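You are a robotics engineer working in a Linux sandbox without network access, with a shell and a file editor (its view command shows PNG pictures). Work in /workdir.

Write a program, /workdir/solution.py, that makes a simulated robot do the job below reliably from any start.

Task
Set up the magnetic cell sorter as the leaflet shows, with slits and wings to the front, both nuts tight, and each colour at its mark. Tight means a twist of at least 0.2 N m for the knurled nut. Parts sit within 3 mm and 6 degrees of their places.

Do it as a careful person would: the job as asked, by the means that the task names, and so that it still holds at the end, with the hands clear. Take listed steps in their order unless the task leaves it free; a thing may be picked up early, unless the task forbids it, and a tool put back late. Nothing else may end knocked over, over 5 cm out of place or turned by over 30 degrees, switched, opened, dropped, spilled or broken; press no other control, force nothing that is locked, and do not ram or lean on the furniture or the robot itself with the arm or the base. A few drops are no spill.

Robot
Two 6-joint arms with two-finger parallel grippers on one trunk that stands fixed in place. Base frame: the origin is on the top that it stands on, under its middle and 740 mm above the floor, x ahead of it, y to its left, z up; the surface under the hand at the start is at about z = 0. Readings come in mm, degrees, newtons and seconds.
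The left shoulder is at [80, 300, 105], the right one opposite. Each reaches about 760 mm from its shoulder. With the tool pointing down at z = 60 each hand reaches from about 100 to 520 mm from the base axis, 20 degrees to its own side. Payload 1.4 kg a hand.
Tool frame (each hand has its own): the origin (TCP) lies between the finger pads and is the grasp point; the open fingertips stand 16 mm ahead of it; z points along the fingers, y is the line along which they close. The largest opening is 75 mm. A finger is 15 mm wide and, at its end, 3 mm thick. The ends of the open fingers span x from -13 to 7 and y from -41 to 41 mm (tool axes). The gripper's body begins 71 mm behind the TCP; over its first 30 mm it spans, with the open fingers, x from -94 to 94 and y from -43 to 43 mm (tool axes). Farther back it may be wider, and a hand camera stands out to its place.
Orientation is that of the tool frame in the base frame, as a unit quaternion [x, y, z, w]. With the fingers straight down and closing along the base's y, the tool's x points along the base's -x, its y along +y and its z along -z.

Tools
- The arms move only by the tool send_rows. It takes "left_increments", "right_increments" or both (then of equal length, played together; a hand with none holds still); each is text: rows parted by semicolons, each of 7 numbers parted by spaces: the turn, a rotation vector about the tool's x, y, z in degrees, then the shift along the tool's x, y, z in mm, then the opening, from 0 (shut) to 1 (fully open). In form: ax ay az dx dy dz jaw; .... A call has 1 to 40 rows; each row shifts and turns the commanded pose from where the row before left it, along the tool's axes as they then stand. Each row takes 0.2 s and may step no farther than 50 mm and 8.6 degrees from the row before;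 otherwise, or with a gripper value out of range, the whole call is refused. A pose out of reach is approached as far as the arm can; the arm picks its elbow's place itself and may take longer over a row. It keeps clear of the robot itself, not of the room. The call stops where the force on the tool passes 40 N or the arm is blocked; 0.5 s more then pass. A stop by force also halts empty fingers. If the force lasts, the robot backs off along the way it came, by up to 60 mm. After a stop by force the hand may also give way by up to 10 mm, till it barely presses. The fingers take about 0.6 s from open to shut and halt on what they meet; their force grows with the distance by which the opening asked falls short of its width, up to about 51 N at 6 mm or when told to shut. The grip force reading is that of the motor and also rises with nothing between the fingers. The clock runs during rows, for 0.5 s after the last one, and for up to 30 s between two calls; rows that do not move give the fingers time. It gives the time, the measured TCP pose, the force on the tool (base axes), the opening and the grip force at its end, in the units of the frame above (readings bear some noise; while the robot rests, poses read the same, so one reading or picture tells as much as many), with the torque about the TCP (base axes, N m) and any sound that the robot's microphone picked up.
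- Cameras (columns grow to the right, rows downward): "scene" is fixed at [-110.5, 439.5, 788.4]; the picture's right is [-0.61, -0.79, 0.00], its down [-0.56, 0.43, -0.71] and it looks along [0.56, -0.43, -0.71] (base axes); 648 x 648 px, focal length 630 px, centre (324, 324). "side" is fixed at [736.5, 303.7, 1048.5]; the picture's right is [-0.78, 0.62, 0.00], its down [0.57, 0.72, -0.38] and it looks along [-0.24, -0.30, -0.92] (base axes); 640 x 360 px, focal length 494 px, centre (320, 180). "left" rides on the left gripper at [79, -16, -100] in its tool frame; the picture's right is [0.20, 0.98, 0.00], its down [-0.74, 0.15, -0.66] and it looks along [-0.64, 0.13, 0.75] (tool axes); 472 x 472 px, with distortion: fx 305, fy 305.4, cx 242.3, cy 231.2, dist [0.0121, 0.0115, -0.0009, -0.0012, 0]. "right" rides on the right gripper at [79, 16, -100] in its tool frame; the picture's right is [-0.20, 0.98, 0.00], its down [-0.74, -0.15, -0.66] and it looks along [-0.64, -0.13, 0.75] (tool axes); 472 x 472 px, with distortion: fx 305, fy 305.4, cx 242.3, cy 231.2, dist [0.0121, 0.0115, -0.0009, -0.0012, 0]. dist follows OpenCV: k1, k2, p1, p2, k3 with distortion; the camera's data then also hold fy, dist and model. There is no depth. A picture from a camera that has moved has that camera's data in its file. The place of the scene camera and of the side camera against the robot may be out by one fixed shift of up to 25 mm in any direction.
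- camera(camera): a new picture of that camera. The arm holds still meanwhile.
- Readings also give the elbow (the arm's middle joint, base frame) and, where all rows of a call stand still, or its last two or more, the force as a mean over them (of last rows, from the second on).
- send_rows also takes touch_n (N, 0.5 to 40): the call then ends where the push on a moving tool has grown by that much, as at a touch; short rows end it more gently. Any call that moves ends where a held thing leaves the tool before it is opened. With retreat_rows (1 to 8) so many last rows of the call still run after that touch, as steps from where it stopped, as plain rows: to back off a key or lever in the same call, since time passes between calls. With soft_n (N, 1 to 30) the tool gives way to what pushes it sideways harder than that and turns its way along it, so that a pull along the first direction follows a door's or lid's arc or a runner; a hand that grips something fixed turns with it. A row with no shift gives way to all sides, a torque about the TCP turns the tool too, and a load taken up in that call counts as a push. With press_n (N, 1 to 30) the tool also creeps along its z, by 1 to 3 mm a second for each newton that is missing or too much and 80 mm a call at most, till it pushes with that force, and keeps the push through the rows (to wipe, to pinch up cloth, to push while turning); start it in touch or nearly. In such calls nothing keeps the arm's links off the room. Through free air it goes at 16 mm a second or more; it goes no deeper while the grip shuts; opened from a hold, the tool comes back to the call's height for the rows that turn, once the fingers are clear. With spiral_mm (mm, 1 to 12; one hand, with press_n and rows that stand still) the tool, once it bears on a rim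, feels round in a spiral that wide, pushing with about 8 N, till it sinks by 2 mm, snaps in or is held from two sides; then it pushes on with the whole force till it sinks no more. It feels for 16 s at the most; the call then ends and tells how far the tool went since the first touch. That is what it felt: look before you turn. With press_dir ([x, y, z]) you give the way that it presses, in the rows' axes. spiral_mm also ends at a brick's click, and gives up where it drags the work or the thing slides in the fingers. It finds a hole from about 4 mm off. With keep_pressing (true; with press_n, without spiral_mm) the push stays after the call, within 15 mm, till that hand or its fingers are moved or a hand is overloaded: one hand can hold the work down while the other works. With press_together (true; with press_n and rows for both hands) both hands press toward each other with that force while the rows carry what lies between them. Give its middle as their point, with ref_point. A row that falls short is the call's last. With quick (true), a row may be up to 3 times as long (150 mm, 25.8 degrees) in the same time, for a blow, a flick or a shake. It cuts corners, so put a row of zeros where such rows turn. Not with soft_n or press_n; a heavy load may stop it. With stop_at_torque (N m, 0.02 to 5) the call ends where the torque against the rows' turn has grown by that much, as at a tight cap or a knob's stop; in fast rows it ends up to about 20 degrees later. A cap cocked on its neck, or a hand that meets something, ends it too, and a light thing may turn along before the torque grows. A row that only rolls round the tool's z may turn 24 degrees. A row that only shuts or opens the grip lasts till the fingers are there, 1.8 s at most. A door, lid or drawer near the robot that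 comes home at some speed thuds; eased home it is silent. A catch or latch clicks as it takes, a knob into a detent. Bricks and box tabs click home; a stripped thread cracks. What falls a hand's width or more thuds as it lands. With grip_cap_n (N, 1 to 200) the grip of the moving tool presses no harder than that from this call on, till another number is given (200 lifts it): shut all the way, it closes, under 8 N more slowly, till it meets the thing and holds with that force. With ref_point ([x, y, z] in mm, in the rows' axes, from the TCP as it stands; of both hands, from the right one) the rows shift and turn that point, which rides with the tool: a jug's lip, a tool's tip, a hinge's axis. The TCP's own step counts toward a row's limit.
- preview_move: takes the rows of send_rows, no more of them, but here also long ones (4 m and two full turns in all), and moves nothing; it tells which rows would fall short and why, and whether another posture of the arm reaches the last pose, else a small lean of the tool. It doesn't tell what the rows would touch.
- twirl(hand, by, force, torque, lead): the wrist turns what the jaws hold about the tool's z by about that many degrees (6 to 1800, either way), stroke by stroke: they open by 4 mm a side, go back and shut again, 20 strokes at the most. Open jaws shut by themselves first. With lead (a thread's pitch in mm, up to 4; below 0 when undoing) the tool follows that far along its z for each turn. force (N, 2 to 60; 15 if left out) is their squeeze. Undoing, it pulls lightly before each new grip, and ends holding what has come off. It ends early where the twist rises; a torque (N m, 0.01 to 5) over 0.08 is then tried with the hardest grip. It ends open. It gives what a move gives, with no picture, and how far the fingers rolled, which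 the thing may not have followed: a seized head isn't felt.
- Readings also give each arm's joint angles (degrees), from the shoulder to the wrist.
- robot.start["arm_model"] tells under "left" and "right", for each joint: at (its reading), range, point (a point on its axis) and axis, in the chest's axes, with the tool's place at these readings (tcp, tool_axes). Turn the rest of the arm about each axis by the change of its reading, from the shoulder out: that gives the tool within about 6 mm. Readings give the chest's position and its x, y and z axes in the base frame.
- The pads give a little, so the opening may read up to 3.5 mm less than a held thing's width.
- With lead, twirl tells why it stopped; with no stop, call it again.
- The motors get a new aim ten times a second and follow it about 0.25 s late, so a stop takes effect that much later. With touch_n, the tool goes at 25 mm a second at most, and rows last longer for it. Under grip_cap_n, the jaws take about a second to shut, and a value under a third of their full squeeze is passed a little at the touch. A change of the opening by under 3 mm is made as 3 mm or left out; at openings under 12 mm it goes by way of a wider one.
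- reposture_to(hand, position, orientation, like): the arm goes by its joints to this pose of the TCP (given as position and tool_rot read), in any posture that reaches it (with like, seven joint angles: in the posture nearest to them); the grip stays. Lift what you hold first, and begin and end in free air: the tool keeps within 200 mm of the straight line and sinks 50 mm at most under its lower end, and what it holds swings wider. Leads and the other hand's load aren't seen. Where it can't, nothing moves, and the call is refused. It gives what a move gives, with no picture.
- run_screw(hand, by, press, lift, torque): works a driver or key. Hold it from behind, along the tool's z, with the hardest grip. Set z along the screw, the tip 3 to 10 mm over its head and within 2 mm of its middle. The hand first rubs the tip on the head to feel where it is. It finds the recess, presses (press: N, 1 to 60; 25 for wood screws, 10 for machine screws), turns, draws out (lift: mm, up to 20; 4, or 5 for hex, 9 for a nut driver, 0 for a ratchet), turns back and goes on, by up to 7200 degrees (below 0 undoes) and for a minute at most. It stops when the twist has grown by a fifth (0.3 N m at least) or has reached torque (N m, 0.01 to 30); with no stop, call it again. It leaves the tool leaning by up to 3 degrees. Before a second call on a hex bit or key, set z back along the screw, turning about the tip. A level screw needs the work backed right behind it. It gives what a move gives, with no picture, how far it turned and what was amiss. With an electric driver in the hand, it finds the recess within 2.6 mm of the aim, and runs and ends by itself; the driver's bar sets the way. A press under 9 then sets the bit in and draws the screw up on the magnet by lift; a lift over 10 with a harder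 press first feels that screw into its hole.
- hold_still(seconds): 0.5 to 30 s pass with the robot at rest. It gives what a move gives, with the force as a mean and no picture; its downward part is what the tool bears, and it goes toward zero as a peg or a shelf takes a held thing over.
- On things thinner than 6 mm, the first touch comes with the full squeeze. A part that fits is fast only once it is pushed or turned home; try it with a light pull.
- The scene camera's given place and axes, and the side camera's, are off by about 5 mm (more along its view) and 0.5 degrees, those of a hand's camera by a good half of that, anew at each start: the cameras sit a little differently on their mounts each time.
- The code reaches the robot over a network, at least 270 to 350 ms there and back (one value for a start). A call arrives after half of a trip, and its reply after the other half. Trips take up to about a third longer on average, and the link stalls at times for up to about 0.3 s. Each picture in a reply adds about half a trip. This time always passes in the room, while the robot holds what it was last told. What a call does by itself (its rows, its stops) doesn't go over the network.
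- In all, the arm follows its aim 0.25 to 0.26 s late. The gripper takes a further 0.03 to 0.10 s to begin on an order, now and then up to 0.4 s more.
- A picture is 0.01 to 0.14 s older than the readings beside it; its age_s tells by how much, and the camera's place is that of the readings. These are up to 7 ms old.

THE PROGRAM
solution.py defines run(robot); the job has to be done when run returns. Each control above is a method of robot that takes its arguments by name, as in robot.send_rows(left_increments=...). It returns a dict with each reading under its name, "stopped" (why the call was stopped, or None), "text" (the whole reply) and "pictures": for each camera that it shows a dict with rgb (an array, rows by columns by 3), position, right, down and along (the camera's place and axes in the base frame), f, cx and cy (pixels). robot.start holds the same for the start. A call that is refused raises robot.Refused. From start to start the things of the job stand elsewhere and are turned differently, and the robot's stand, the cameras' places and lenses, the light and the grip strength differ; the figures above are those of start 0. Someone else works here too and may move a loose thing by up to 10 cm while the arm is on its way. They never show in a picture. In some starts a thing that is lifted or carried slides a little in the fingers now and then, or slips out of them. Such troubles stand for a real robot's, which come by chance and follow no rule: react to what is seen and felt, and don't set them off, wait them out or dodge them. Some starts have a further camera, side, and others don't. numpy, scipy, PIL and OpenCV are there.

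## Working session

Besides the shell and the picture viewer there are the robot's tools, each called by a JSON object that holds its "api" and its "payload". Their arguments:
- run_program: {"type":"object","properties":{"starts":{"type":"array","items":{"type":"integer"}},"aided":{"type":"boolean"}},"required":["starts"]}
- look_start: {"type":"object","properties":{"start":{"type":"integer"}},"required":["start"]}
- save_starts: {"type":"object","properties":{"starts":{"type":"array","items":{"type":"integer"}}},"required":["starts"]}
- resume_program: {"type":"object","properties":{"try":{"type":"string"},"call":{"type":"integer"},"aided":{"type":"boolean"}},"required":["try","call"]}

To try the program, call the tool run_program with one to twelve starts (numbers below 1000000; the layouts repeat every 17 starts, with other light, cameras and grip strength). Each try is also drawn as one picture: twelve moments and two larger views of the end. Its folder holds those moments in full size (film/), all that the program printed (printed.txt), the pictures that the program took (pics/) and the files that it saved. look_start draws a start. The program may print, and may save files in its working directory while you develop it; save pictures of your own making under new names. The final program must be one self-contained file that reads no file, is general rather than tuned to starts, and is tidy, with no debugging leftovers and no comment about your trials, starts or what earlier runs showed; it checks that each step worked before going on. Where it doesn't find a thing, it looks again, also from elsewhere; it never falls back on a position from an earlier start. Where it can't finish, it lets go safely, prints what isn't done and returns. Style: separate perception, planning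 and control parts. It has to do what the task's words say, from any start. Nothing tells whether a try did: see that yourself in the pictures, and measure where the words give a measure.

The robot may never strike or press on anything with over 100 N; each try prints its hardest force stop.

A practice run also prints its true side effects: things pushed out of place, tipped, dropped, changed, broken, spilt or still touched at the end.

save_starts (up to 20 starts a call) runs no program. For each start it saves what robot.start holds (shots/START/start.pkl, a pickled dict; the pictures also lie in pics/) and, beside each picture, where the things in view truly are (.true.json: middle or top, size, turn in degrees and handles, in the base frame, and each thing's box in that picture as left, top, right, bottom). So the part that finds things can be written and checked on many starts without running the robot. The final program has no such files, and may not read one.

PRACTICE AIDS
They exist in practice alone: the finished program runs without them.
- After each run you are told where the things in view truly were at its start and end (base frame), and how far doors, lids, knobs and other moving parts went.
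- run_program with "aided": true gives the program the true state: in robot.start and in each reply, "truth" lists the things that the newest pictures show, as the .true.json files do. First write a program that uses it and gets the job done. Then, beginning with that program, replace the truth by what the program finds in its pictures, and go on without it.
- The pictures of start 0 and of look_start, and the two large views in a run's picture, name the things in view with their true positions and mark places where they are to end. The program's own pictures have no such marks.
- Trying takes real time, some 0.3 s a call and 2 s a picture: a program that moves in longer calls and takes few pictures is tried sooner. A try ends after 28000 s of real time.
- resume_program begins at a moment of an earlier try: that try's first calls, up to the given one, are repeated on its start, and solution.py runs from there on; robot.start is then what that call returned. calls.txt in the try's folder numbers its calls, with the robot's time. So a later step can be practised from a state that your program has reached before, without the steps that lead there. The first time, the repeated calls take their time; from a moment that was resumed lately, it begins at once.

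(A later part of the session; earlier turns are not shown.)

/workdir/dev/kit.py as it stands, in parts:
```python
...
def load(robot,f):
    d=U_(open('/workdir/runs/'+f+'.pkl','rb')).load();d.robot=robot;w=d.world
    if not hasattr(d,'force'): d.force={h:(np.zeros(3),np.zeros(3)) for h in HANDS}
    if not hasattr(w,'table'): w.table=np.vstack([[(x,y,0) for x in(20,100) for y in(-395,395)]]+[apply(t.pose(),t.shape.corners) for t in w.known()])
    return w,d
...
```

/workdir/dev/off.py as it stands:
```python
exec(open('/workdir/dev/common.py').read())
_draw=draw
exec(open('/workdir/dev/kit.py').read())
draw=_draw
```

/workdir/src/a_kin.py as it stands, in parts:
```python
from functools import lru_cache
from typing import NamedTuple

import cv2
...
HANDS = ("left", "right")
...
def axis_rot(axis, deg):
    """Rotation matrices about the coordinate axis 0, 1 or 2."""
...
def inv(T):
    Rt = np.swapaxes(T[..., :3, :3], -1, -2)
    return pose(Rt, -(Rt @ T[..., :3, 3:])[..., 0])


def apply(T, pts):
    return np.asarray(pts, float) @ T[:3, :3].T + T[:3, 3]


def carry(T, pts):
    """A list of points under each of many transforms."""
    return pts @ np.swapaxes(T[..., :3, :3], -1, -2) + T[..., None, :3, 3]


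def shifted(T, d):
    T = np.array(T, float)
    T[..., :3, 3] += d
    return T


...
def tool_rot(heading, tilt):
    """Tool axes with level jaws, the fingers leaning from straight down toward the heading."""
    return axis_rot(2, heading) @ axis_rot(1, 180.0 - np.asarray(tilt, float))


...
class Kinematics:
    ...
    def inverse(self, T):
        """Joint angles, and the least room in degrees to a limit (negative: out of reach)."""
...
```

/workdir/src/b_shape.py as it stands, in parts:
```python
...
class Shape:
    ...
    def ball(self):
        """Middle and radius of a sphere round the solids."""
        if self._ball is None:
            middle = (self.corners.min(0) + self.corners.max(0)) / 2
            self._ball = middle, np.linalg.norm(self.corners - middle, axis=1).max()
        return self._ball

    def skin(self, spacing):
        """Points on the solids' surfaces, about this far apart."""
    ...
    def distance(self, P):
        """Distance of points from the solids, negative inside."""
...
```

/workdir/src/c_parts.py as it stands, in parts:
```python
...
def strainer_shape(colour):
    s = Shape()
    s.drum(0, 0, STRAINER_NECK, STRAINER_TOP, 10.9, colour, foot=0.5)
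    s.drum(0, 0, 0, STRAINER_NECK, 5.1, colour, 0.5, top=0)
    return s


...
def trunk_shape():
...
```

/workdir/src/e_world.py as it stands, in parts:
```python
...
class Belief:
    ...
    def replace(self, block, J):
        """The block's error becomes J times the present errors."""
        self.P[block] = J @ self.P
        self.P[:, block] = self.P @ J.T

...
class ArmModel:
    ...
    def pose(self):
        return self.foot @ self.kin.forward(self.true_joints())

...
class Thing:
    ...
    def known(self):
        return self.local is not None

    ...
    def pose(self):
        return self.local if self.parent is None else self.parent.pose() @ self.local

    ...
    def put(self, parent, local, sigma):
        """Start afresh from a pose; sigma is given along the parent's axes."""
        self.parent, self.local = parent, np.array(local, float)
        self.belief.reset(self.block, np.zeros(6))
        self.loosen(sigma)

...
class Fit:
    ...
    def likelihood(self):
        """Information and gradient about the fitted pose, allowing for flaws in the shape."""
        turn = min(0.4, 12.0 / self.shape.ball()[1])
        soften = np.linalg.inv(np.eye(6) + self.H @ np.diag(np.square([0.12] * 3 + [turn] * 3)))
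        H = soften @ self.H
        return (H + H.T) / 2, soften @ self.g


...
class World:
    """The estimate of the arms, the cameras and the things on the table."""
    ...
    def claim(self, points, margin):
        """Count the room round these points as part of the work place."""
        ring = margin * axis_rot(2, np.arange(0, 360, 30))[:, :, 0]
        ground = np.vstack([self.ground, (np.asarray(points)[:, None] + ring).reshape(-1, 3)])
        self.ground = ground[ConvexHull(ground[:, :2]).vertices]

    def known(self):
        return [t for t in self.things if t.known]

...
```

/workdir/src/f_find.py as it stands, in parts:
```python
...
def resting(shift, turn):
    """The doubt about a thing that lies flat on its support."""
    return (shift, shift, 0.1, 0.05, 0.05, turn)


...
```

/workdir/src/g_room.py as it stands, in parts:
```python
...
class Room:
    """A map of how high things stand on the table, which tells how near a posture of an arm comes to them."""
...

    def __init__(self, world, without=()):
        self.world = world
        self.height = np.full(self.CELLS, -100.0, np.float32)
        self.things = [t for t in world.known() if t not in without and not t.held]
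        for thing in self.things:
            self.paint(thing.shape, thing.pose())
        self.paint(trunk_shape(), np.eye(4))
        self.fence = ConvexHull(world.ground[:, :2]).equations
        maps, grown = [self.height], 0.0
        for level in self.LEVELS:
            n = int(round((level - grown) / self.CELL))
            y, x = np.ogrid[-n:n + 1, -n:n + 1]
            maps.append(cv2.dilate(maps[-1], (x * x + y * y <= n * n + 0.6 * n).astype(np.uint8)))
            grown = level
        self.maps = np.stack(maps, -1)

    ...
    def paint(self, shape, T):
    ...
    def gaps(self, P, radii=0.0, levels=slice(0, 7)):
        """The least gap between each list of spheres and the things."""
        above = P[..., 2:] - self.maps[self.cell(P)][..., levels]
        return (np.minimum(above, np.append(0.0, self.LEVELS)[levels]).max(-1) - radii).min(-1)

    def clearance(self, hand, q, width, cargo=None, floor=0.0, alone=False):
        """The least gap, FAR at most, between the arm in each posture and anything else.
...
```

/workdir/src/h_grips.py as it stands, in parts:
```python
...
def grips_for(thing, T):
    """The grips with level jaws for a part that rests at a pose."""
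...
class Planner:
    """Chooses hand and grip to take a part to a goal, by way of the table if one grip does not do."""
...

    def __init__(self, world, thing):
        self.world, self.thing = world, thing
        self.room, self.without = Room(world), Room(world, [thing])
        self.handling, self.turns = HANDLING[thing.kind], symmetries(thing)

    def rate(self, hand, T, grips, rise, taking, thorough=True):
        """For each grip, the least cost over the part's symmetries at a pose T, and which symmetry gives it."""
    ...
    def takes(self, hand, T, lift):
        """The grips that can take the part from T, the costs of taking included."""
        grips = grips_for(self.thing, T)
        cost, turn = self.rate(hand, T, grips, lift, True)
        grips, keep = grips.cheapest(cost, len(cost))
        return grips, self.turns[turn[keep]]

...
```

View /workdir/v/lay1.png

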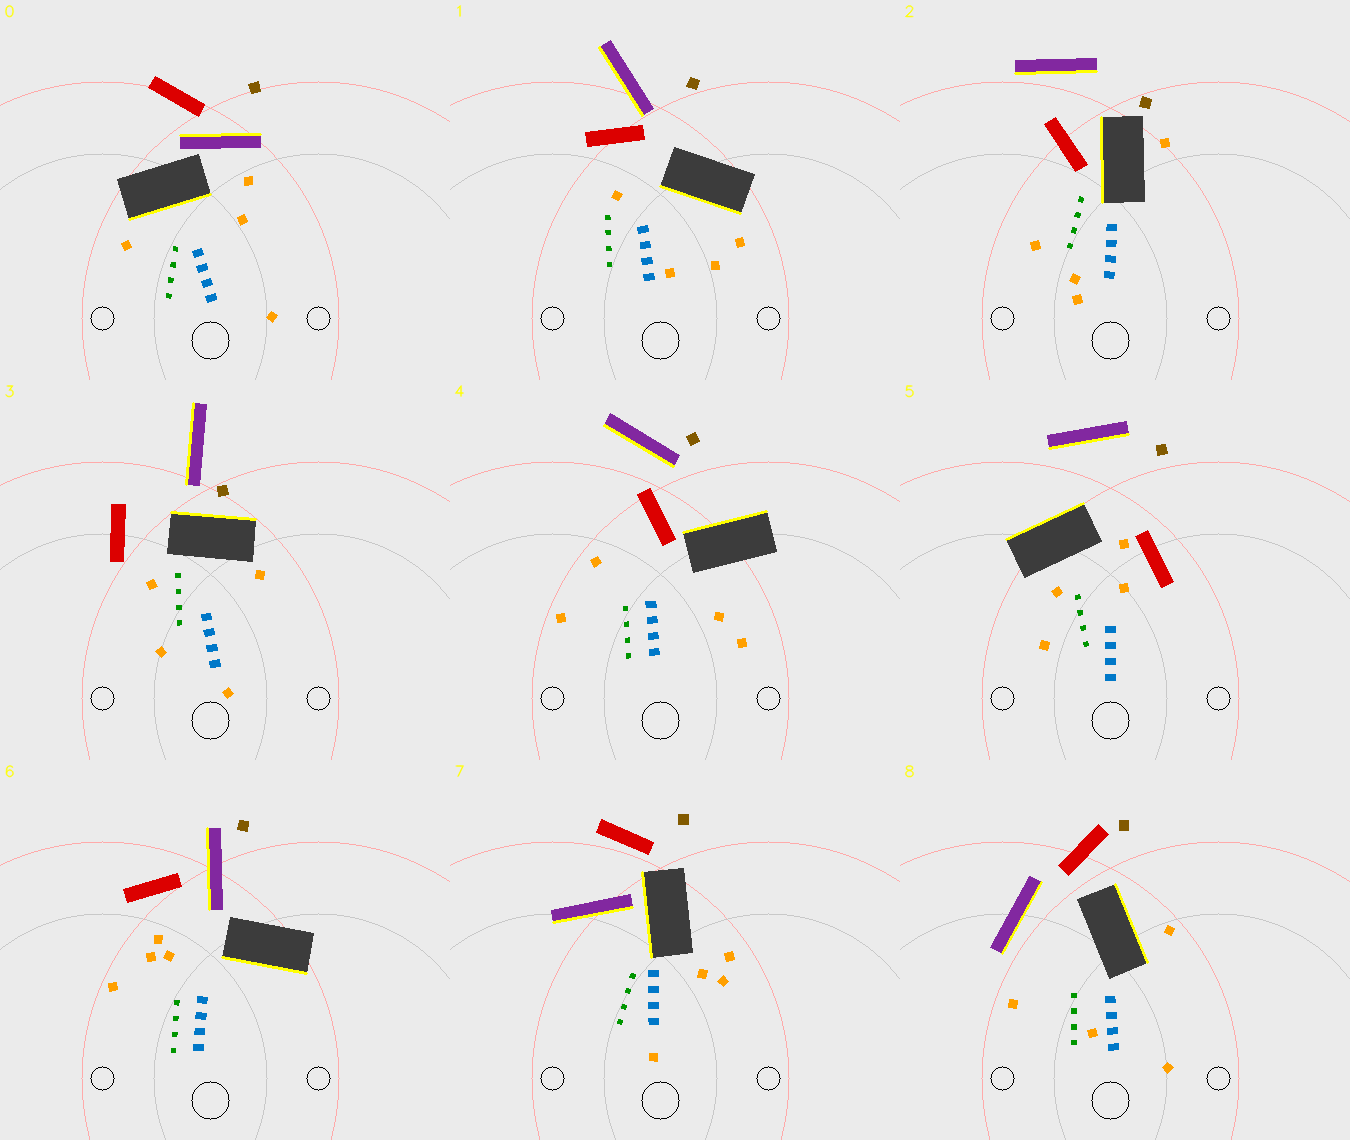

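```bash
cd /workdir
python3 - <<'E'
p='src/e_world.py';s=open(p).read()
s=s.replace('''        turn = min(0.4, 12.0 / self.shape.ball()[1])
        soften = np.linalg.inv(np.eye(6) + self.H @ np.diag(np.square([0.12] * 3 + [turn] * 3)))
''','''        middle, radius = self.shape.ball()
        flaws = np.diag(np.square([0.12] * 3 + [min(0.4, 12.0 / radius)] * 3))
        depth = (middle - inv(self.A)[:3, 3]) * min(0.02, 0.5 / radius)
        flaws[:3, :3] += np.outer(depth, depth)
        soften = np.linalg.inv(np.eye(6) + self.H @ flaws)
''');open(p,'w').write(s)
p='src/c_parts.py';s=open(p).read()
s=s.replace("STRAINER_TOP, 10.9,","STRAINER_TOP, 10.8,");open(p,'w').write(s)
p='src/g_room.py';s=open(p).read()
s=s.replace("def __init__(self, world, without=()):","def __init__(self, world, without=(), reserved=()):")
s=s.replace('''        self.things = [t for t in world.known() if t not in without and not t.held]
        for thing in self.things:
            self.paint(thing.shape, thing.pose())
        self.paint(trunk_shape(), np.eye(4))
''','''        standing = [(t.shape, t.pose()) for t in world.known() if t not in without and not t.held]
        for shape, T in [(trunk_shape(), np.eye(4)), *standing, *reserved]:
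            self.paint(shape, T)
''');open(p,'w').write(s)
p='src/a_kin.py';s=open(p).read()
s=s.replace("from functools import lru_cache\n","from functools import lru_cache\nfrom itertools import product\n");open(p,'w').write(s)
E
cat > src/i_rake.py <<'E'


# --------------------------------------- planning: sliding things on the table
# Places on the table are complex numbers here, and turns are complex numbers of length one.

def planar(P):
    return P[..., 0] + 1j * P[..., 1]


def spatial(place, z=0.0):
    return np.stack(np.broadcast_arrays(np.real(place), np.imag(place), z), -1)


def lying_at(place, turn):
    return pose(axis_rot(2, np.angle(turn, deg=True)), spatial(place))


def towed(place, turn, point, step, gyration):
    """Where a thing slides to when a point of it, about which it can swivel, is moved by a short step."""
    lever = point * turn
    after = turn * np.exp(1j * np.imag(np.conj(lever) * step) / (gyration ** 2 + np.abs(point) ** 2))
    return place + lever + step - point * after, after


class Rake(NamedTuple):
    """A pull with the shut fingers: the tool's poses, and the poses of the part that they bring along."""
    cost: float
    hand: str
    tools: np.ndarray
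    track: np.ndarray


class Raker:
    """Plans to draw a part nearer that lies too far off to be gripped, with a fingertip laid over its far edge."""

    TIP = np.array([-0.8, 0.0, 15.3])
    TILTS = np.arange(36.0, 67.0, 2.0)
    STEP, STEPS, HOVER = 20.0, 9, 22.0

    def __init__(self, world, thing, without=()):
        self.world, self.thing, self.room = world, thing, Room(world, [thing, *without])
        self.planner = Planner(world, thing, self.room, self.room)
        self.T = thing.pose()
        self.skin = apply(self.T, thing.shape.skin(10.0))
        self.top, self.middle = self.skin[:, 2].max(), planar(apply(self.T, thing.shape.ball()[0]))

    def tools(self, hand, tips, heading, roll):
        """For each place of the fingertip the steepest pose in reach, and whether there is one."""
        arm = self.world.arms[hand]
        R = tool_rot(np.angle(heading, deg=True), self.TILTS) @ axis_rot(2, roll)
        T = pose(R, spatial(tips, self.top + 1.0)[:, None] - R @ self.TIP)
        room = arm.kin.inverse(inv(arm.foot) @ np.stack([T, shifted(T, (0, 0, self.HOVER))]))[1].min(0)
        pick = (np.minimum(room, 14.0) - 0.1 * self.TILTS).argmax(1)
        return T[np.arange(len(T)), pick], room.max(1) > 1.0

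    def worth(self, poses):
        """How hard it is to grip the part at each of these poses."""
        grips, ends = grips_for(self.thing, self.T), apply(self.T, self.thing.shape.ball()[0])
        costs = []
        for hand, arm in self.world.arms.items():
            far = np.abs(planar(carry(poses @ inv(self.T), ends[None])[:, 0] - apply(arm.foot, arm.kin.root)))
            grip = (self.planner.rate(hand, poses, grips, Planner.LIFT, True, False)[0] + grips.cost).min(-1)
            costs.append(np.minimum(grip, 14.0) + 0.06 * np.maximum(far - 590.0, 0))
        return np.min(costs, 0)

    def pull(self, hand, spot, roll, swerve):
        arm, shape = self.world.arms[hand], self.thing.shape
        outward = np.exp(1j * np.angle(spot - planar(apply(arm.foot, arm.kin.root))))
        heading, way = outward * np.exp(0.14j * np.sign(roll)), -outward * np.exp(1j * np.radians(swerve))
        along = np.arange(0.0, 250.0, 2.0)
        edge = along[shape.distance(apply(inv(self.T), spatial(spot + along * heading, 0.7 * self.top))) < 1.0].max(initial=0)
        along = along[along <= edge + 10.0]
        along = along[self.tools(hand, spot + along * heading, heading, roll)[1]]
        if not len(along):
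            return None
        tools, ok = self.tools(hand, spot + along[-1] * heading + self.STEP * np.arange(self.STEPS) * way, heading, roll)
        states, point = [(self.middle, 1.0 + 0j)], spot + min(along[-1], edge) * heading - self.middle
        for _ in tools[1:]:
            states.append(towed(*states[-1], point, self.STEP * way, 1e3 if self.thing.small else 0.8 * shape.ball()[1]))
        moves = lying_at(*np.array(states).T) @ pose(p=-spatial(self.middle))
        swept = self.room.gaps(carry(moves, self.skin * (1, 1, 0)))
        gap = self.room.clearance(hand, arm.kin.inverse(inv(arm.foot) @ tools)[0], 0.0, floor=8.0, alone=True)
        count = int(np.cumprod(ok & (gap > 5.0) & (swept >= min(swept[0], 8.0))).sum())
        if count < 3:
            return None
        costs = self.worth(moves[2:count] @ self.T) + 0.15 * np.arange(2, count) + 25.0 / np.minimum.accumulate(gap)[2:count]
        count = costs.argmin() + 3
        slack = min(max(edge + 8.0 - along[-1], 0.0), 15.0)
        return Rake(costs.min() + 0.4 * slack + (swerve / 25.0) ** 2, hand, tools[:count], moves[:count] @ self.T)

    def options(self):
        """The pulls that are possible, best first."""
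        half = 0.0 if self.thing.small else self.thing.shape.corners[:, 0].max() - 14.0
        spots = self.middle + planar(self.T[:3, 0]) * np.unique(half * np.linspace(-1, 1, 5))
        pulls = [self.pull(*choice) for choice in product(HANDS, spots, (-90.0, 90.0), (0.0, -22.0, 22.0))]
        return sorted((pull for pull in pulls if pull), key=lambda pull: pull.cost)
E
python3 - <<'E'
p='/workdir/src/h_grips.py';s=open(p).read()
s=s.replace('''    def __init__(self, world, thing):
        self.world, self.thing = world, thing
        self.room, self.without = Room(world), Room(world, [thing])
''','''    def __init__(self, world, thing, room=None, without=None):
        self.world, self.thing = world, thing
        self.room, self.without = room or Room(world), without or Room(world, [thing])
''');open(p,'w').write(s)
E
cat >> dev/off.py <<'E'
def mapped(s):
    w=World(pickle.load(open(f'/workdir/shots/{s}/start.pkl','rb')));P,A=pickle.load(open(f'/workdir/dev/cache/m_007_start{s}.pkl','rb'))
    for t,T in zip(w.things,P):
        if T is not None:
            t.put(None,T,resting(1,1));c=apply(T,t.shape.corners);w.claim(c,5. if t is w.leaflet else 90.);w.table=np.vstack([w.table,c])
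    for h,a in w.arms.items(): a.foot,a.terms,a.mount=A[h];a.q=np.array([0,-15,80,85,90,0.])
    return w
E
cat > /tmp/a.py <<'E'
exec(open('/workdir/dev/off.py').read())
for s in (0,1,2,3,4,5,6,7,8,9,10):
    w=mapped(s);o=[]
    for t in [w.rack,w.bar]+w.nuts:
        t0=time.time();P=Planner(w,t,Room(w,[w.stand]));c=min([P.takes(h,t.pose(),30)[0].cost.min(initial=np.inf) for h in HANDS])
        r=min(np.hypot(*(t.pose()[:2,3]-apply(a.foot,a.kin.root)[:2])) for a in w.arms.values())
        x='%s r%.0f take %.1f'%(t.name,r,c)
        if c>8:
            for wo in([w.stand],[]):
                R=Raker(w,t,wo).options();x+=' '+('[%s %.1f n%d]'%(R[0].hand[0],R[0].cost,len(R[0].tools)) if R else '[-]')
        o.append(x)
    print(s,' | '.join(o),'%.1fs'%(time.time()-t0),flush=True)
E
OMP_NUM_THREADS=1 python3 /tmp/a.py
```

```text
0 rack r655 take inf [l 3.1 n9] [l 3.1 n9] | bar r570 take 6.1 | nut r601 take 1.7 | nut r674 take inf [-] [-] 0.2s
1 rack r527 take 3.9 | bar r689 take inf [l 18.1 n3] [l 18.1 n3] | nut r614 take 1.6 | nut r675 take inf [-] [-] 0.3s
2 rack r509 take 3.3 | bar r712 take inf [l 4.1 n8] [l 4.1 n8] | nut r566 take 1.3 | nut r630 take 1.7 0.1s
3 rack r457 take 2.4 | bar r749 take inf [l 3.3 n9] [l 5.4 n9] | nut r638 take 1.7 | nut r674 take inf [-] [-] 0.2s
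4 rack r574 take 3.1 | bar r752 take inf [r 13.1 n9] [r 13.1 n9] | nut r606 take 1.5 | nut r752 take inf [-] [-] 0.2s
5 rack r434 take 2.2 | bar r760 take inf [l 7.6 n9] [l 10.7 n9] | nut r717 take inf [-] [-] | nut r615 take 1.7 0.1s
6 rack r538 take 3.7 | bar r651 take 4.1 | nut r612 take 1.6 | nut r735 take inf [-] [-] 0.2s
7 rack r688 take inf [l 3.3 n8] [l 3.3 n8] | bar r472 take 3.5 | nut r759 take inf [-] [-] | nut r713 take inf [l 9.7 n9] [-] 0.3s
8 rack r674 take 4.2 | bar r458 take 2.9 | nut r742 take inf [-] [-] | nut r664 take 2.6 0.1s
9 rack r468 take 2.5 | bar r669 take 5.1 | nut r659 take 2.0 | nut r550 take 1.3 0.1s
10 rack r479 take 2.6 | bar r577 take 3.1 | nut r685 take inf [r 6.0 n4] [r 6.0 n4] | nut r593 take 1.4 0.1s
```

```bash
cd /workdir; wc -l src/*.py dev/*.py; cat src/a_kin.py src/b_shape.py
```

```text
   199 src/a_kin.py
   161 src/b_shape.py
   158 src/c_parts.py
   114 src/d_picture.py
   460 src/e_world.py
   318 src/f_find.py
   167 src/g_room.py
   171 src/h_grips.py
    96 src/i_rake.py
   153 src/m_drive.py
     7 dev/cache.py
    40 dev/cal1.py
    75 dev/cal2.py
    57 dev/cal_common.py
    22 dev/col.py
    79 dev/common.py
    38 dev/devlib.py
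    48 dev/dims.py
    34 dev/e1.py
    38 dev/e2.py
    25 dev/e3.py
    37 dev/e4.py
    22 dev/e5.py
    22 dev/err1.py
    36 dev/err2.py
    46 dev/fing.py
    18 dev/fitkin.py
     9 dev/fr1.py
   112 dev/kit.py
    24 dev/kp.py
    29 dev/layouts.py
    24 dev/m1.py
    24 dev/m2.py
    13 dev/mont.py
    11 dev/off.py
    12 dev/prior.py
     6 dev/sv.py
    17 dev/t1.py
     7 dev/t2.py
    18 dev/t_kin.py
     4 dev/tri.py
    22 dev/x1.py
    14 dev/x10.py
    12 dev/x2.py
    15 dev/x3.py
     9 dev/x4.py
    12 dev/x5.py
    14 dev/x6.py
    14 dev/x7.py
    18 dev/x8.py
    14 dev/x9.py
    12 dev/zoom.py
  3107 total
from functools import lru_cache
from itertools import product
from typing import NamedTuple

import cv2
import numpy as np
from scipy.optimize import linear_sum_assignment
from scipy.sparse.csgraph import dijkstra
from scipy.spatial import ConvexHull
from scipy.spatial.transform import Rotation as Rot

UP = np.array([0.0, 0.0, 1.0])
HANDS = ("left", "right")


# ---------------------------------------------------------------- geometry

def unit(v):
    v = np.asarray(v, float)
    return v / np.linalg.norm(v, axis=-1, keepdims=True)


def wrap(deg):
    return (deg + 180.0) % 360.0 - 180.0


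def axis_rot(axis, deg):
    """Rotation matrices about the coordinate axis 0, 1 or 2."""
    a = np.radians(np.asarray(deg, float))
    i, j = (axis + 1) % 3, (axis + 2) % 3
    R = np.zeros(a.shape + (3, 3))
    R[..., axis, axis] = 1.0
    R[..., i, i] = R[..., j, j] = np.cos(a)
    R[..., j, i] = np.sin(a)
    R[..., i, j] = -np.sin(a)
    return R


def pose(R=None, p=(0.0, 0.0, 0.0)):
    """Homogeneous transforms; broadcasts over leading axes."""
    R = np.eye(3) if R is None else np.asarray(R, float)
    p = np.asarray(p, float)
    T = np.zeros(np.broadcast_shapes(R.shape[:-2], p.shape[:-1]) + (4, 4))
    T[..., :3, :3] = R
    T[..., :3, 3] = p
    T[..., 3, 3] = 1.0
    return T


def flat_pose(x, y, yaw, z=0.0):
    return pose(axis_rot(2, yaw), (x, y, z))


def inv(T):
    Rt = np.swapaxes(T[..., :3, :3], -1, -2)
    return pose(Rt, -(Rt @ T[..., :3, 3:])[..., 0])


def apply(T, pts):
    return np.asarray(pts, float) @ T[:3, :3].T + T[:3, 3]


def carry(T, pts):
    """A list of points under each of many transforms."""
    return pts @ np.swapaxes(T[..., :3, :3], -1, -2) + T[..., None, :3, 3]


def shifted(T, d):
    T = np.array(T, float)
    T[..., :3, 3] += d
    return T


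def rotvec(R):
    return np.degrees(cv2.Rodrigues(np.ascontiguousarray(R[:3, :3]))[0].ravel())


def from_rotvec(deg):
    return cv2.Rodrigues(np.radians(np.asarray(deg, float)))[0]


def twist(v):
    return pose(from_rotvec(v[3:]), v[:3])


def untwist(T):
    return np.concatenate([T[:3, 3], rotvec(T)])


def adjoint(T):
    """Carries a small motion (mm, degrees) from the frame T to the frame that T is given in."""
    A = np.zeros((6, 6))
    A[:3, :3] = A[3:, 3:] = T[:3, :3]
    x, y, z = np.radians(T[:3, 3])
    A[:3, 3:] = np.array([[0, -z, y], [z, 0, -x], [-y, x, 0]]) @ T[:3, :3]
    return A


def yaw_of(T):
    return float(np.degrees(np.arctan2(T[1, 0] - T[0, 1], T[0, 0] + T[1, 1])))


def read_pose(reply, hand):
    return pose(Rot.from_quat(reply[hand + "_tool_rot"]).as_matrix(), reply[hand + "_position"])


def tool_rot(heading, tilt):
    """Tool axes with level jaws, the fingers leaning from straight down toward the heading."""
    return axis_rot(2, heading) @ axis_rot(1, 180.0 - np.asarray(tilt, float))


def blend(A, B, s):
    return pose(A[:3, :3] @ from_rotvec(s * rotvec(A[:3, :3].T @ B[:3, :3])),
                (1 - s) * A[:3, 3] + s * B[:3, 3])


# -------------------------------------------------------------- kinematics

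class Kinematics:
    """One arm. Joints: swing, shoulder, elbow, pitch, yaw, roll, in degrees as read."""

    SHOULDER_OUT, UPPER, FORE, FORE_BEND = 20.0, 264.03, 252.24, 13.76
    WRIST, HAND, CRANK = 74.0, 166.3, 44.0
    LOW = np.array([-148.0, -88.0, 22.0, -88.0, 20.0, -118.0])
    HIGH = np.array([173.0, 118.0, 172.0, 88.0, 160.0, 118.0])

    def __init__(self, hand):
        self.sign = 1.0 if hand == "right" else -1.0
        self.root = np.array([60.0, -300.0 * self.sign, 105.0])

    def chain(self, q):
        """Shoulder, elbow, pitch joint and yaw joint as points, and the tool pose."""
        q = np.asarray(q, float)
        swing = axis_rot(2, self.sign * q[..., 0])
        shoulder = self.root + self.SHOULDER_OUT * swing[..., :, 0]
        elbow = shoulder + self.UPPER * (swing @ axis_rot(1, q[..., 1]))[..., :, 2]
        pitch = elbow + self.FORE * (swing @ axis_rot(1, q[..., 1] + q[..., 2] - self.FORE_BEND))[..., :, 2]
        R = swing @ axis_rot(1, q[..., 1] + q[..., 2] + q[..., 3])
        yaw = pitch + self.WRIST * R[..., :, 2]
        R = R @ axis_rot(0, self.sign * (q[..., 4] - 90.0)) @ axis_rot(2, self.sign * q[..., 5])
        return shoulder, elbow, pitch, yaw, pose(R, yaw + self.HAND * R[..., :, 2] + self.CRANK * R[..., :, 0])

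    def forward(self, q):
        return self.chain(q)[4]

    def axes(self, q):
        """A point on each joint's axis, the axes' directions, and the tool pose."""
        shoulder, elbow, pitch, yaw, T = self.chain(q)
        level = axis_rot(2, self.sign * q[0])[:, 1]
        across = np.cross(level, (yaw - pitch) / self.WRIST)
        return (np.array([self.root, shoulder, elbow, pitch, yaw, yaw]),
                np.array([self.sign * UP, level, level, level, self.sign * across, self.sign * T[:3, 2]]), T)

    def gravity(self, q, load=0.0):
        """Torque of the arm's weight and of a load (kg) about each joint, in N m."""
        at, along, T = self.axes(q)
        middles = np.array([(at[1] + at[2]) / 2, (at[2] + at[3]) / 2, (at[3] + 3 * at[4]) / 4,
                            apply(T, (-40.0, 0.0, -106.0)), T[:3, 3]])
        borne = np.array([1.47, 0.98, 0.47, 1.0, load]) * (np.array([1, 2, 3, 5, 5]) >= np.arange(6)[:, None])
        lever = borne @ middles - borne.sum(1)[:, None] * at
        return 9.81e-3 * (lever[:, 0] * along[:, 1] - lever[:, 1] * along[:, 0])

    def inverse(self, T):
        """Joint angles, and the least room in degrees to a limit (negative: out of reach)."""
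        R = T[..., :3, :3]
        w = T[..., :3, 3] - self.HAND * R[..., :, 2] - self.CRANK * R[..., :, 0] - self.root
        swing = np.degrees(np.arctan2(w[..., 1], w[..., 0]))
        L = axis_rot(2, -swing) @ R
        total = np.degrees(np.arctan2(L[..., 0, 2], L[..., 2, 2]))
        total = np.where(total < -45.0, total + 360.0, total)
        yaw = -np.degrees(np.arcsin(np.clip(L[..., 1, 2], -1, 1)))
        roll = np.degrees(np.arctan2(L[..., 1, 0], L[..., 1, 1]))
        r = np.hypot(w[..., 0], w[..., 1]) - self.SHOULDER_OUT - self.WRIST * np.sin(np.radians(total))
        h = w[..., 2] - self.WRIST * np.cos(np.radians(total))
        d = np.hypot(r, h)
        bend = np.arccos(np.clip((d * d - self.UPPER ** 2 - self.FORE ** 2) / (2 * self.UPPER * self.FORE), -1, 1))
        shoulder = np.degrees(np.arctan2(r, h) - np.arctan2(self.FORE * np.sin(bend), self.UPPER + self.FORE * np.cos(bend)))
        elbow = np.degrees(bend) + self.FORE_BEND
        q = np.stack([self.sign * swing, shoulder, elbow, total - shoulder - elbow,
                      90.0 + self.sign * yaw, self.sign * roll], -1)
        return q, self.room(q)

    def room(self, q):
        return np.minimum(q - self.LOW, self.HIGH - q).min(-1)

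    RADII = np.array([50, 55, 42, 42, 42, 42, 50, 45, 40, 40, 40, 40, 42, 38, 42, 33, 33, 48, 48, 30, 22, 22.0])
    STATIC, LIMB, WRIST_ON = slice(0, 6), slice(2, 17), slice(13, None)

    def spheres(self, q):
        """Middles of the spheres (of RADII) that cover the arm from its foot to its fingers, and the tool pose."""
        shoulder, elbow, pitch, yaw, T = self.chain(q)
        level = axis_rot(2, self.sign * np.asarray(q)[..., 0])[..., :, 1]
        bend = elbow + 0.057 * (pitch - elbow) + 0.231 * np.cross(pitch - elbow, level)
        motor = yaw + 68.0 * np.cross(yaw - pitch, level) / self.WRIST
        hand = np.array([(-44, 0, -135), (-44, 0, -100), (-41, -32, -72), (-41, 32, -72), (-12, 0, -20),
                         (35, 9 * self.sign, -121), (86, 17.5 * self.sign, -108)], float)
        points = ([shoulder * (1, 1, 0.35)] + [shoulder + s * (elbow - shoulder) for s in np.linspace(0, 1, 6)]
                  + [bend + s * (pitch - bend) for s in np.linspace(0, 1, 6)] + [yaw, motor])
        return np.concatenate([np.stack(points, -2), carry(T, hand)], -2), T


# ------------------------------------------------------------ shape models

TONES = {
    "red": (1.0, -0.5, -0.5), "purple": (0.3, -1.0, 0.7), "green": (-0.6, 1.0, -0.4),
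    "blue": (-0.9, -0.1, 1.0), "orange": (1.0, -0.1, -0.9), "yellow": (0.6, 0.4, -1.0),
    "brass": (0.7, 0.3, -1.0), "dark": (-0.33, -0.34, -0.33), "light": (0.33, 0.34, 0.33),
    "any": (0.0, 0.0, 0.0),
}


class Shape:
    """Solids for hiding and clearance, and the outlines that a camera sees of them.

    An outline point is a row of: place, tangent, outward direction, tone of the inner side, weight.
    """

    STEP = 2.5

    def __init__(self):
        self.hulls, self.drums, self.cones, self.solids = [], [], [], []
        self.corners, self._ball = np.zeros((0, 3)), None
        self.points, self.front, self.back = np.zeros((0, 13)), np.zeros((0, 3)), np.zeros((0, 3))

    def _add(self, P, along, out, tone, weight, front, back):
        n = len(P)
        full = lambda v: np.broadcast_to(np.asarray(v, float), (n, 3))
        rows = np.hstack([P, full(along), full(out), full(TONES[tone]), np.full((n, 1), weight)])
        self.points = np.vstack([self.points, rows])
        self.front = np.vstack([self.front, full(front)])
        self.back = np.vstack([self.back, full(back)])

    def line(self, a, b, out, tone, front=(0, 0, 0), back=(0, 0, 0), weight=1.0, trim=1.2):
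        """An edge that shows while the face `front` looks at the camera and the face `back` does not."""
        a, b = np.array(a, float), np.array(b, float)
        length = np.linalg.norm(b - a)
        s = np.linspace(trim, length - trim, max(2, int(length / self.STEP)))[:, None]
        self._add(a + s * (b - a) / length, (b - a) / length, out, tone, weight, front, back)

    def patch(self, lo, hi, z, tone, weight=1.0, sides="xXyY"):
        (x0, y0), (x1, y1) = lo, hi
        for side, a, b, out in (("y", (x0, y0), (x1, y0), (0, -1, 0)), ("Y", (x0, y1), (x1, y1), (0, 1, 0)),
                                ("x", (x0, y0), (x0, y1), (-1, 0, 0)), ("X", (x1, y0), (x1, y1), (1, 0, 0))):
            if side in sides:
                self.line((*a, z), (*b, z), out, tone, front=UP, weight=weight)

    def ring(self, x, y, z, r, tone, weight=1.0, front=UP, back=None, out=None):
        """A level circle; `front`, `back` and `out` may be "wall" for the outward radial direction."""
        a = np.linspace(0, 2 * np.pi, max(12, int(4 * np.pi * r / self.STEP)), endpoint=False)
        radial = np.stack([np.cos(a), np.sin(a), 0 * a], 1)
        pick = lambda v, default: radial if isinstance(v, str) else default if v is None else v
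        self._add(radial * r + (x, y, z), np.cross(UP, radial), pick(out, radial), tone, weight,
                  pick(front, (0, 0, 0)), pick(back, (0, 0, 0)))

    def hull(self, corners):
        """A convex solid."""
        self.hulls.append(self._solid(corners))

    def _solid(self, corners):
        planes = np.unique(ConvexHull(corners).equations.round(4), axis=0)
        self.solids.append((np.array(corners, float), planes))
        self.corners = np.vstack([self.corners, corners])
        return planes

    def box(self, lo, hi, tone=None, weight=1.0, foot=1.0, trim=1.2):
        ends = np.array([lo, hi], float)
        self.hull([(x, y, z) for x in ends[:, 0] for y in ends[:, 1] for z in ends[:, 2]])
        if tone is None:
            return
        for k in range(3):
            i, j = (k + 1) % 3, (k + 2) % 3
            for si in (0, 1):
                for sj in (0, 1):
                    a, b = ends.copy()
                    a[i] = b[i] = ends[si, i]
                    a[j] = b[j] = ends[sj, j]
                    ni, nj = np.eye(3)[i] * (2 * si - 1), np.eye(3)[j] * (2 * sj - 1)
                    w = weight * (foot if min(ni[2], nj[2]) < 0 else 1.0)
                    if w > 0:
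                        self.line(a, b, ni + nj, tone, ni, nj, w, trim)
                        self.line(a, b, ni + nj, tone, nj, ni, w, trim)

    def drum(self, x, y, z0, z1, r, tone=None, weight=1.0, top=1.0, foot=1.0):
        """An upright cylinder."""
        self.drums.append((x, y, z0, z1, r))
        self._solid([(x + 1.03 * r * np.cos(a), y + 1.03 * r * np.sin(a), z)
                     for a in np.radians(np.arange(0, 360, 30)) for z in (z0, z1)])
        if tone is None:
            return
        self.cones.append((x, y, z0, z1, r, TONES[tone], weight))
        for z, face, w in ((z1, UP, top), (z0, -UP, foot)):
            if w > 0:
                self.ring(x, y, z, r, tone, weight * w, front=face, back="wall")
                self.ring(x, y, z, r, tone, weight * w, front="wall", back=face, out=face)

    def ball(self):
        """Middle and radius of a sphere round the solids."""
        if self._ball is None:
            middle = (self.corners.min(0) + self.corners.max(0)) / 2
            self._ball = middle, np.linalg.norm(self.corners - middle, axis=1).max()
        return self._ball

    def skin(self, spacing):
        """Points on the solids' surfaces, about this far apart."""
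        found = []
        for corners, _ in self.solids:
            for a, b, c in corners[ConvexHull(corners).simplices]:
                n = int(2 * max(np.linalg.norm(b - a), np.linalg.norm(c - a), np.linalg.norm(c - b)) / spacing) + 1
                i, j = np.nonzero(np.add.outer(np.arange(n + 1), np.arange(n + 1)) <= n)
                found.append(a + np.outer(i, b - a) / n + np.outer(j, c - a) / n)
        points = np.vstack([self.corners] + found)
        return points[np.unique((points / spacing).round(), axis=0, return_index=True)[1]]

    def outline(self, eye):
        """The outline points that face a camera at `eye`, in the shape's frame."""
        view = eye - self.points[:, :3]
        dist = np.linalg.norm(view, axis=1)
        shown = ((view * self.front).sum(1) > 0.06 * dist) | ~self.front.any(1)
        rows = [self.points[shown & ((view * self.back).sum(1) <= 0)]]
        for x, y, z0, z1, r, tone, weight in self.cones:
            d = np.hypot(eye[0] - x, eye[1] - y)
            if d < 2 * r:
                continue
            z = np.linspace(z0 + 1, z1 - 1, max(3, int((z1 - z0) / self.STEP)))
            for side in (-1, 1):
                a = np.arctan2(eye[1] - y, eye[0] - x) + side * np.arccos(r / d)
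                out = np.array([np.cos(a), np.sin(a), 0.0])
                row = np.tile([x + r * out[0], y + r * out[1], 0, *UP, *out, *tone, weight], (len(z), 1))
                row[:, 2] = z
                rows.append(row)
        return np.vstack(rows)

    def hides(self, eye, P, grow=0.0):
        """Which of the points lie behind the shape's solids, seen from `eye`."""
        d = P - eye
        d = np.where(np.abs(d) < 1e-9, 1e-9, d)
        hidden = np.zeros(len(P), bool)
        for planes in self.hulls:
            rate = d @ planes[:, :3].T
            t = (grow - planes[:, 3] - planes[:, :3] @ eye) / np.where(np.abs(rate) < 1e-9, 1e-9, rate)
            hidden |= np.where(rate <= -1e-9, t, 0).max(1) < np.where(rate > -1e-9, t, 1).min(1).clip(max=1)
        a = d[:, 0] ** 2 + d[:, 1] ** 2
        for x, y, z0, z1, r in self.drums:
            b = (d[:, 0] * (x - eye[0]) + d[:, 1] * (y - eye[1])) / a
            q = b * b - ((x - eye[0]) ** 2 + (y - eye[1]) ** 2 - (r + grow) ** 2) / a
            half = np.sqrt(np.maximum(q, 0))
            t0, t1 = (z0 - grow - eye[2]) / d[:, 2], (z1 + grow - eye[2]) / d[:, 2]
            near, far = np.maximum(b - half, np.minimum(t0, t1)), np.minimum(b + half, np.maximum(t0, t1))
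            hidden |= (q > 0) & (near < far) & (near < 1) & (far > 0)
        return hidden

    def distance(self, P):
        """Distance of points from the solids, negative inside."""
        best = np.full(P.shape[:-1], np.inf)
        for planes in self.hulls:
            best = np.minimum(best, (P @ planes[:, :3].T + planes[:, 3]).max(-1))
        for x, y, z0, z1, r in self.drums:
            a, b = np.hypot(P[..., 0] - x, P[..., 1] - y) - r, np.maximum(z0 - P[..., 2], P[..., 2] - z1)
            best = np.minimum(best, np.hypot(np.maximum(a, 0), np.maximum(b, 0)) + np.minimum(np.maximum(a, b), 0))
        return best
```

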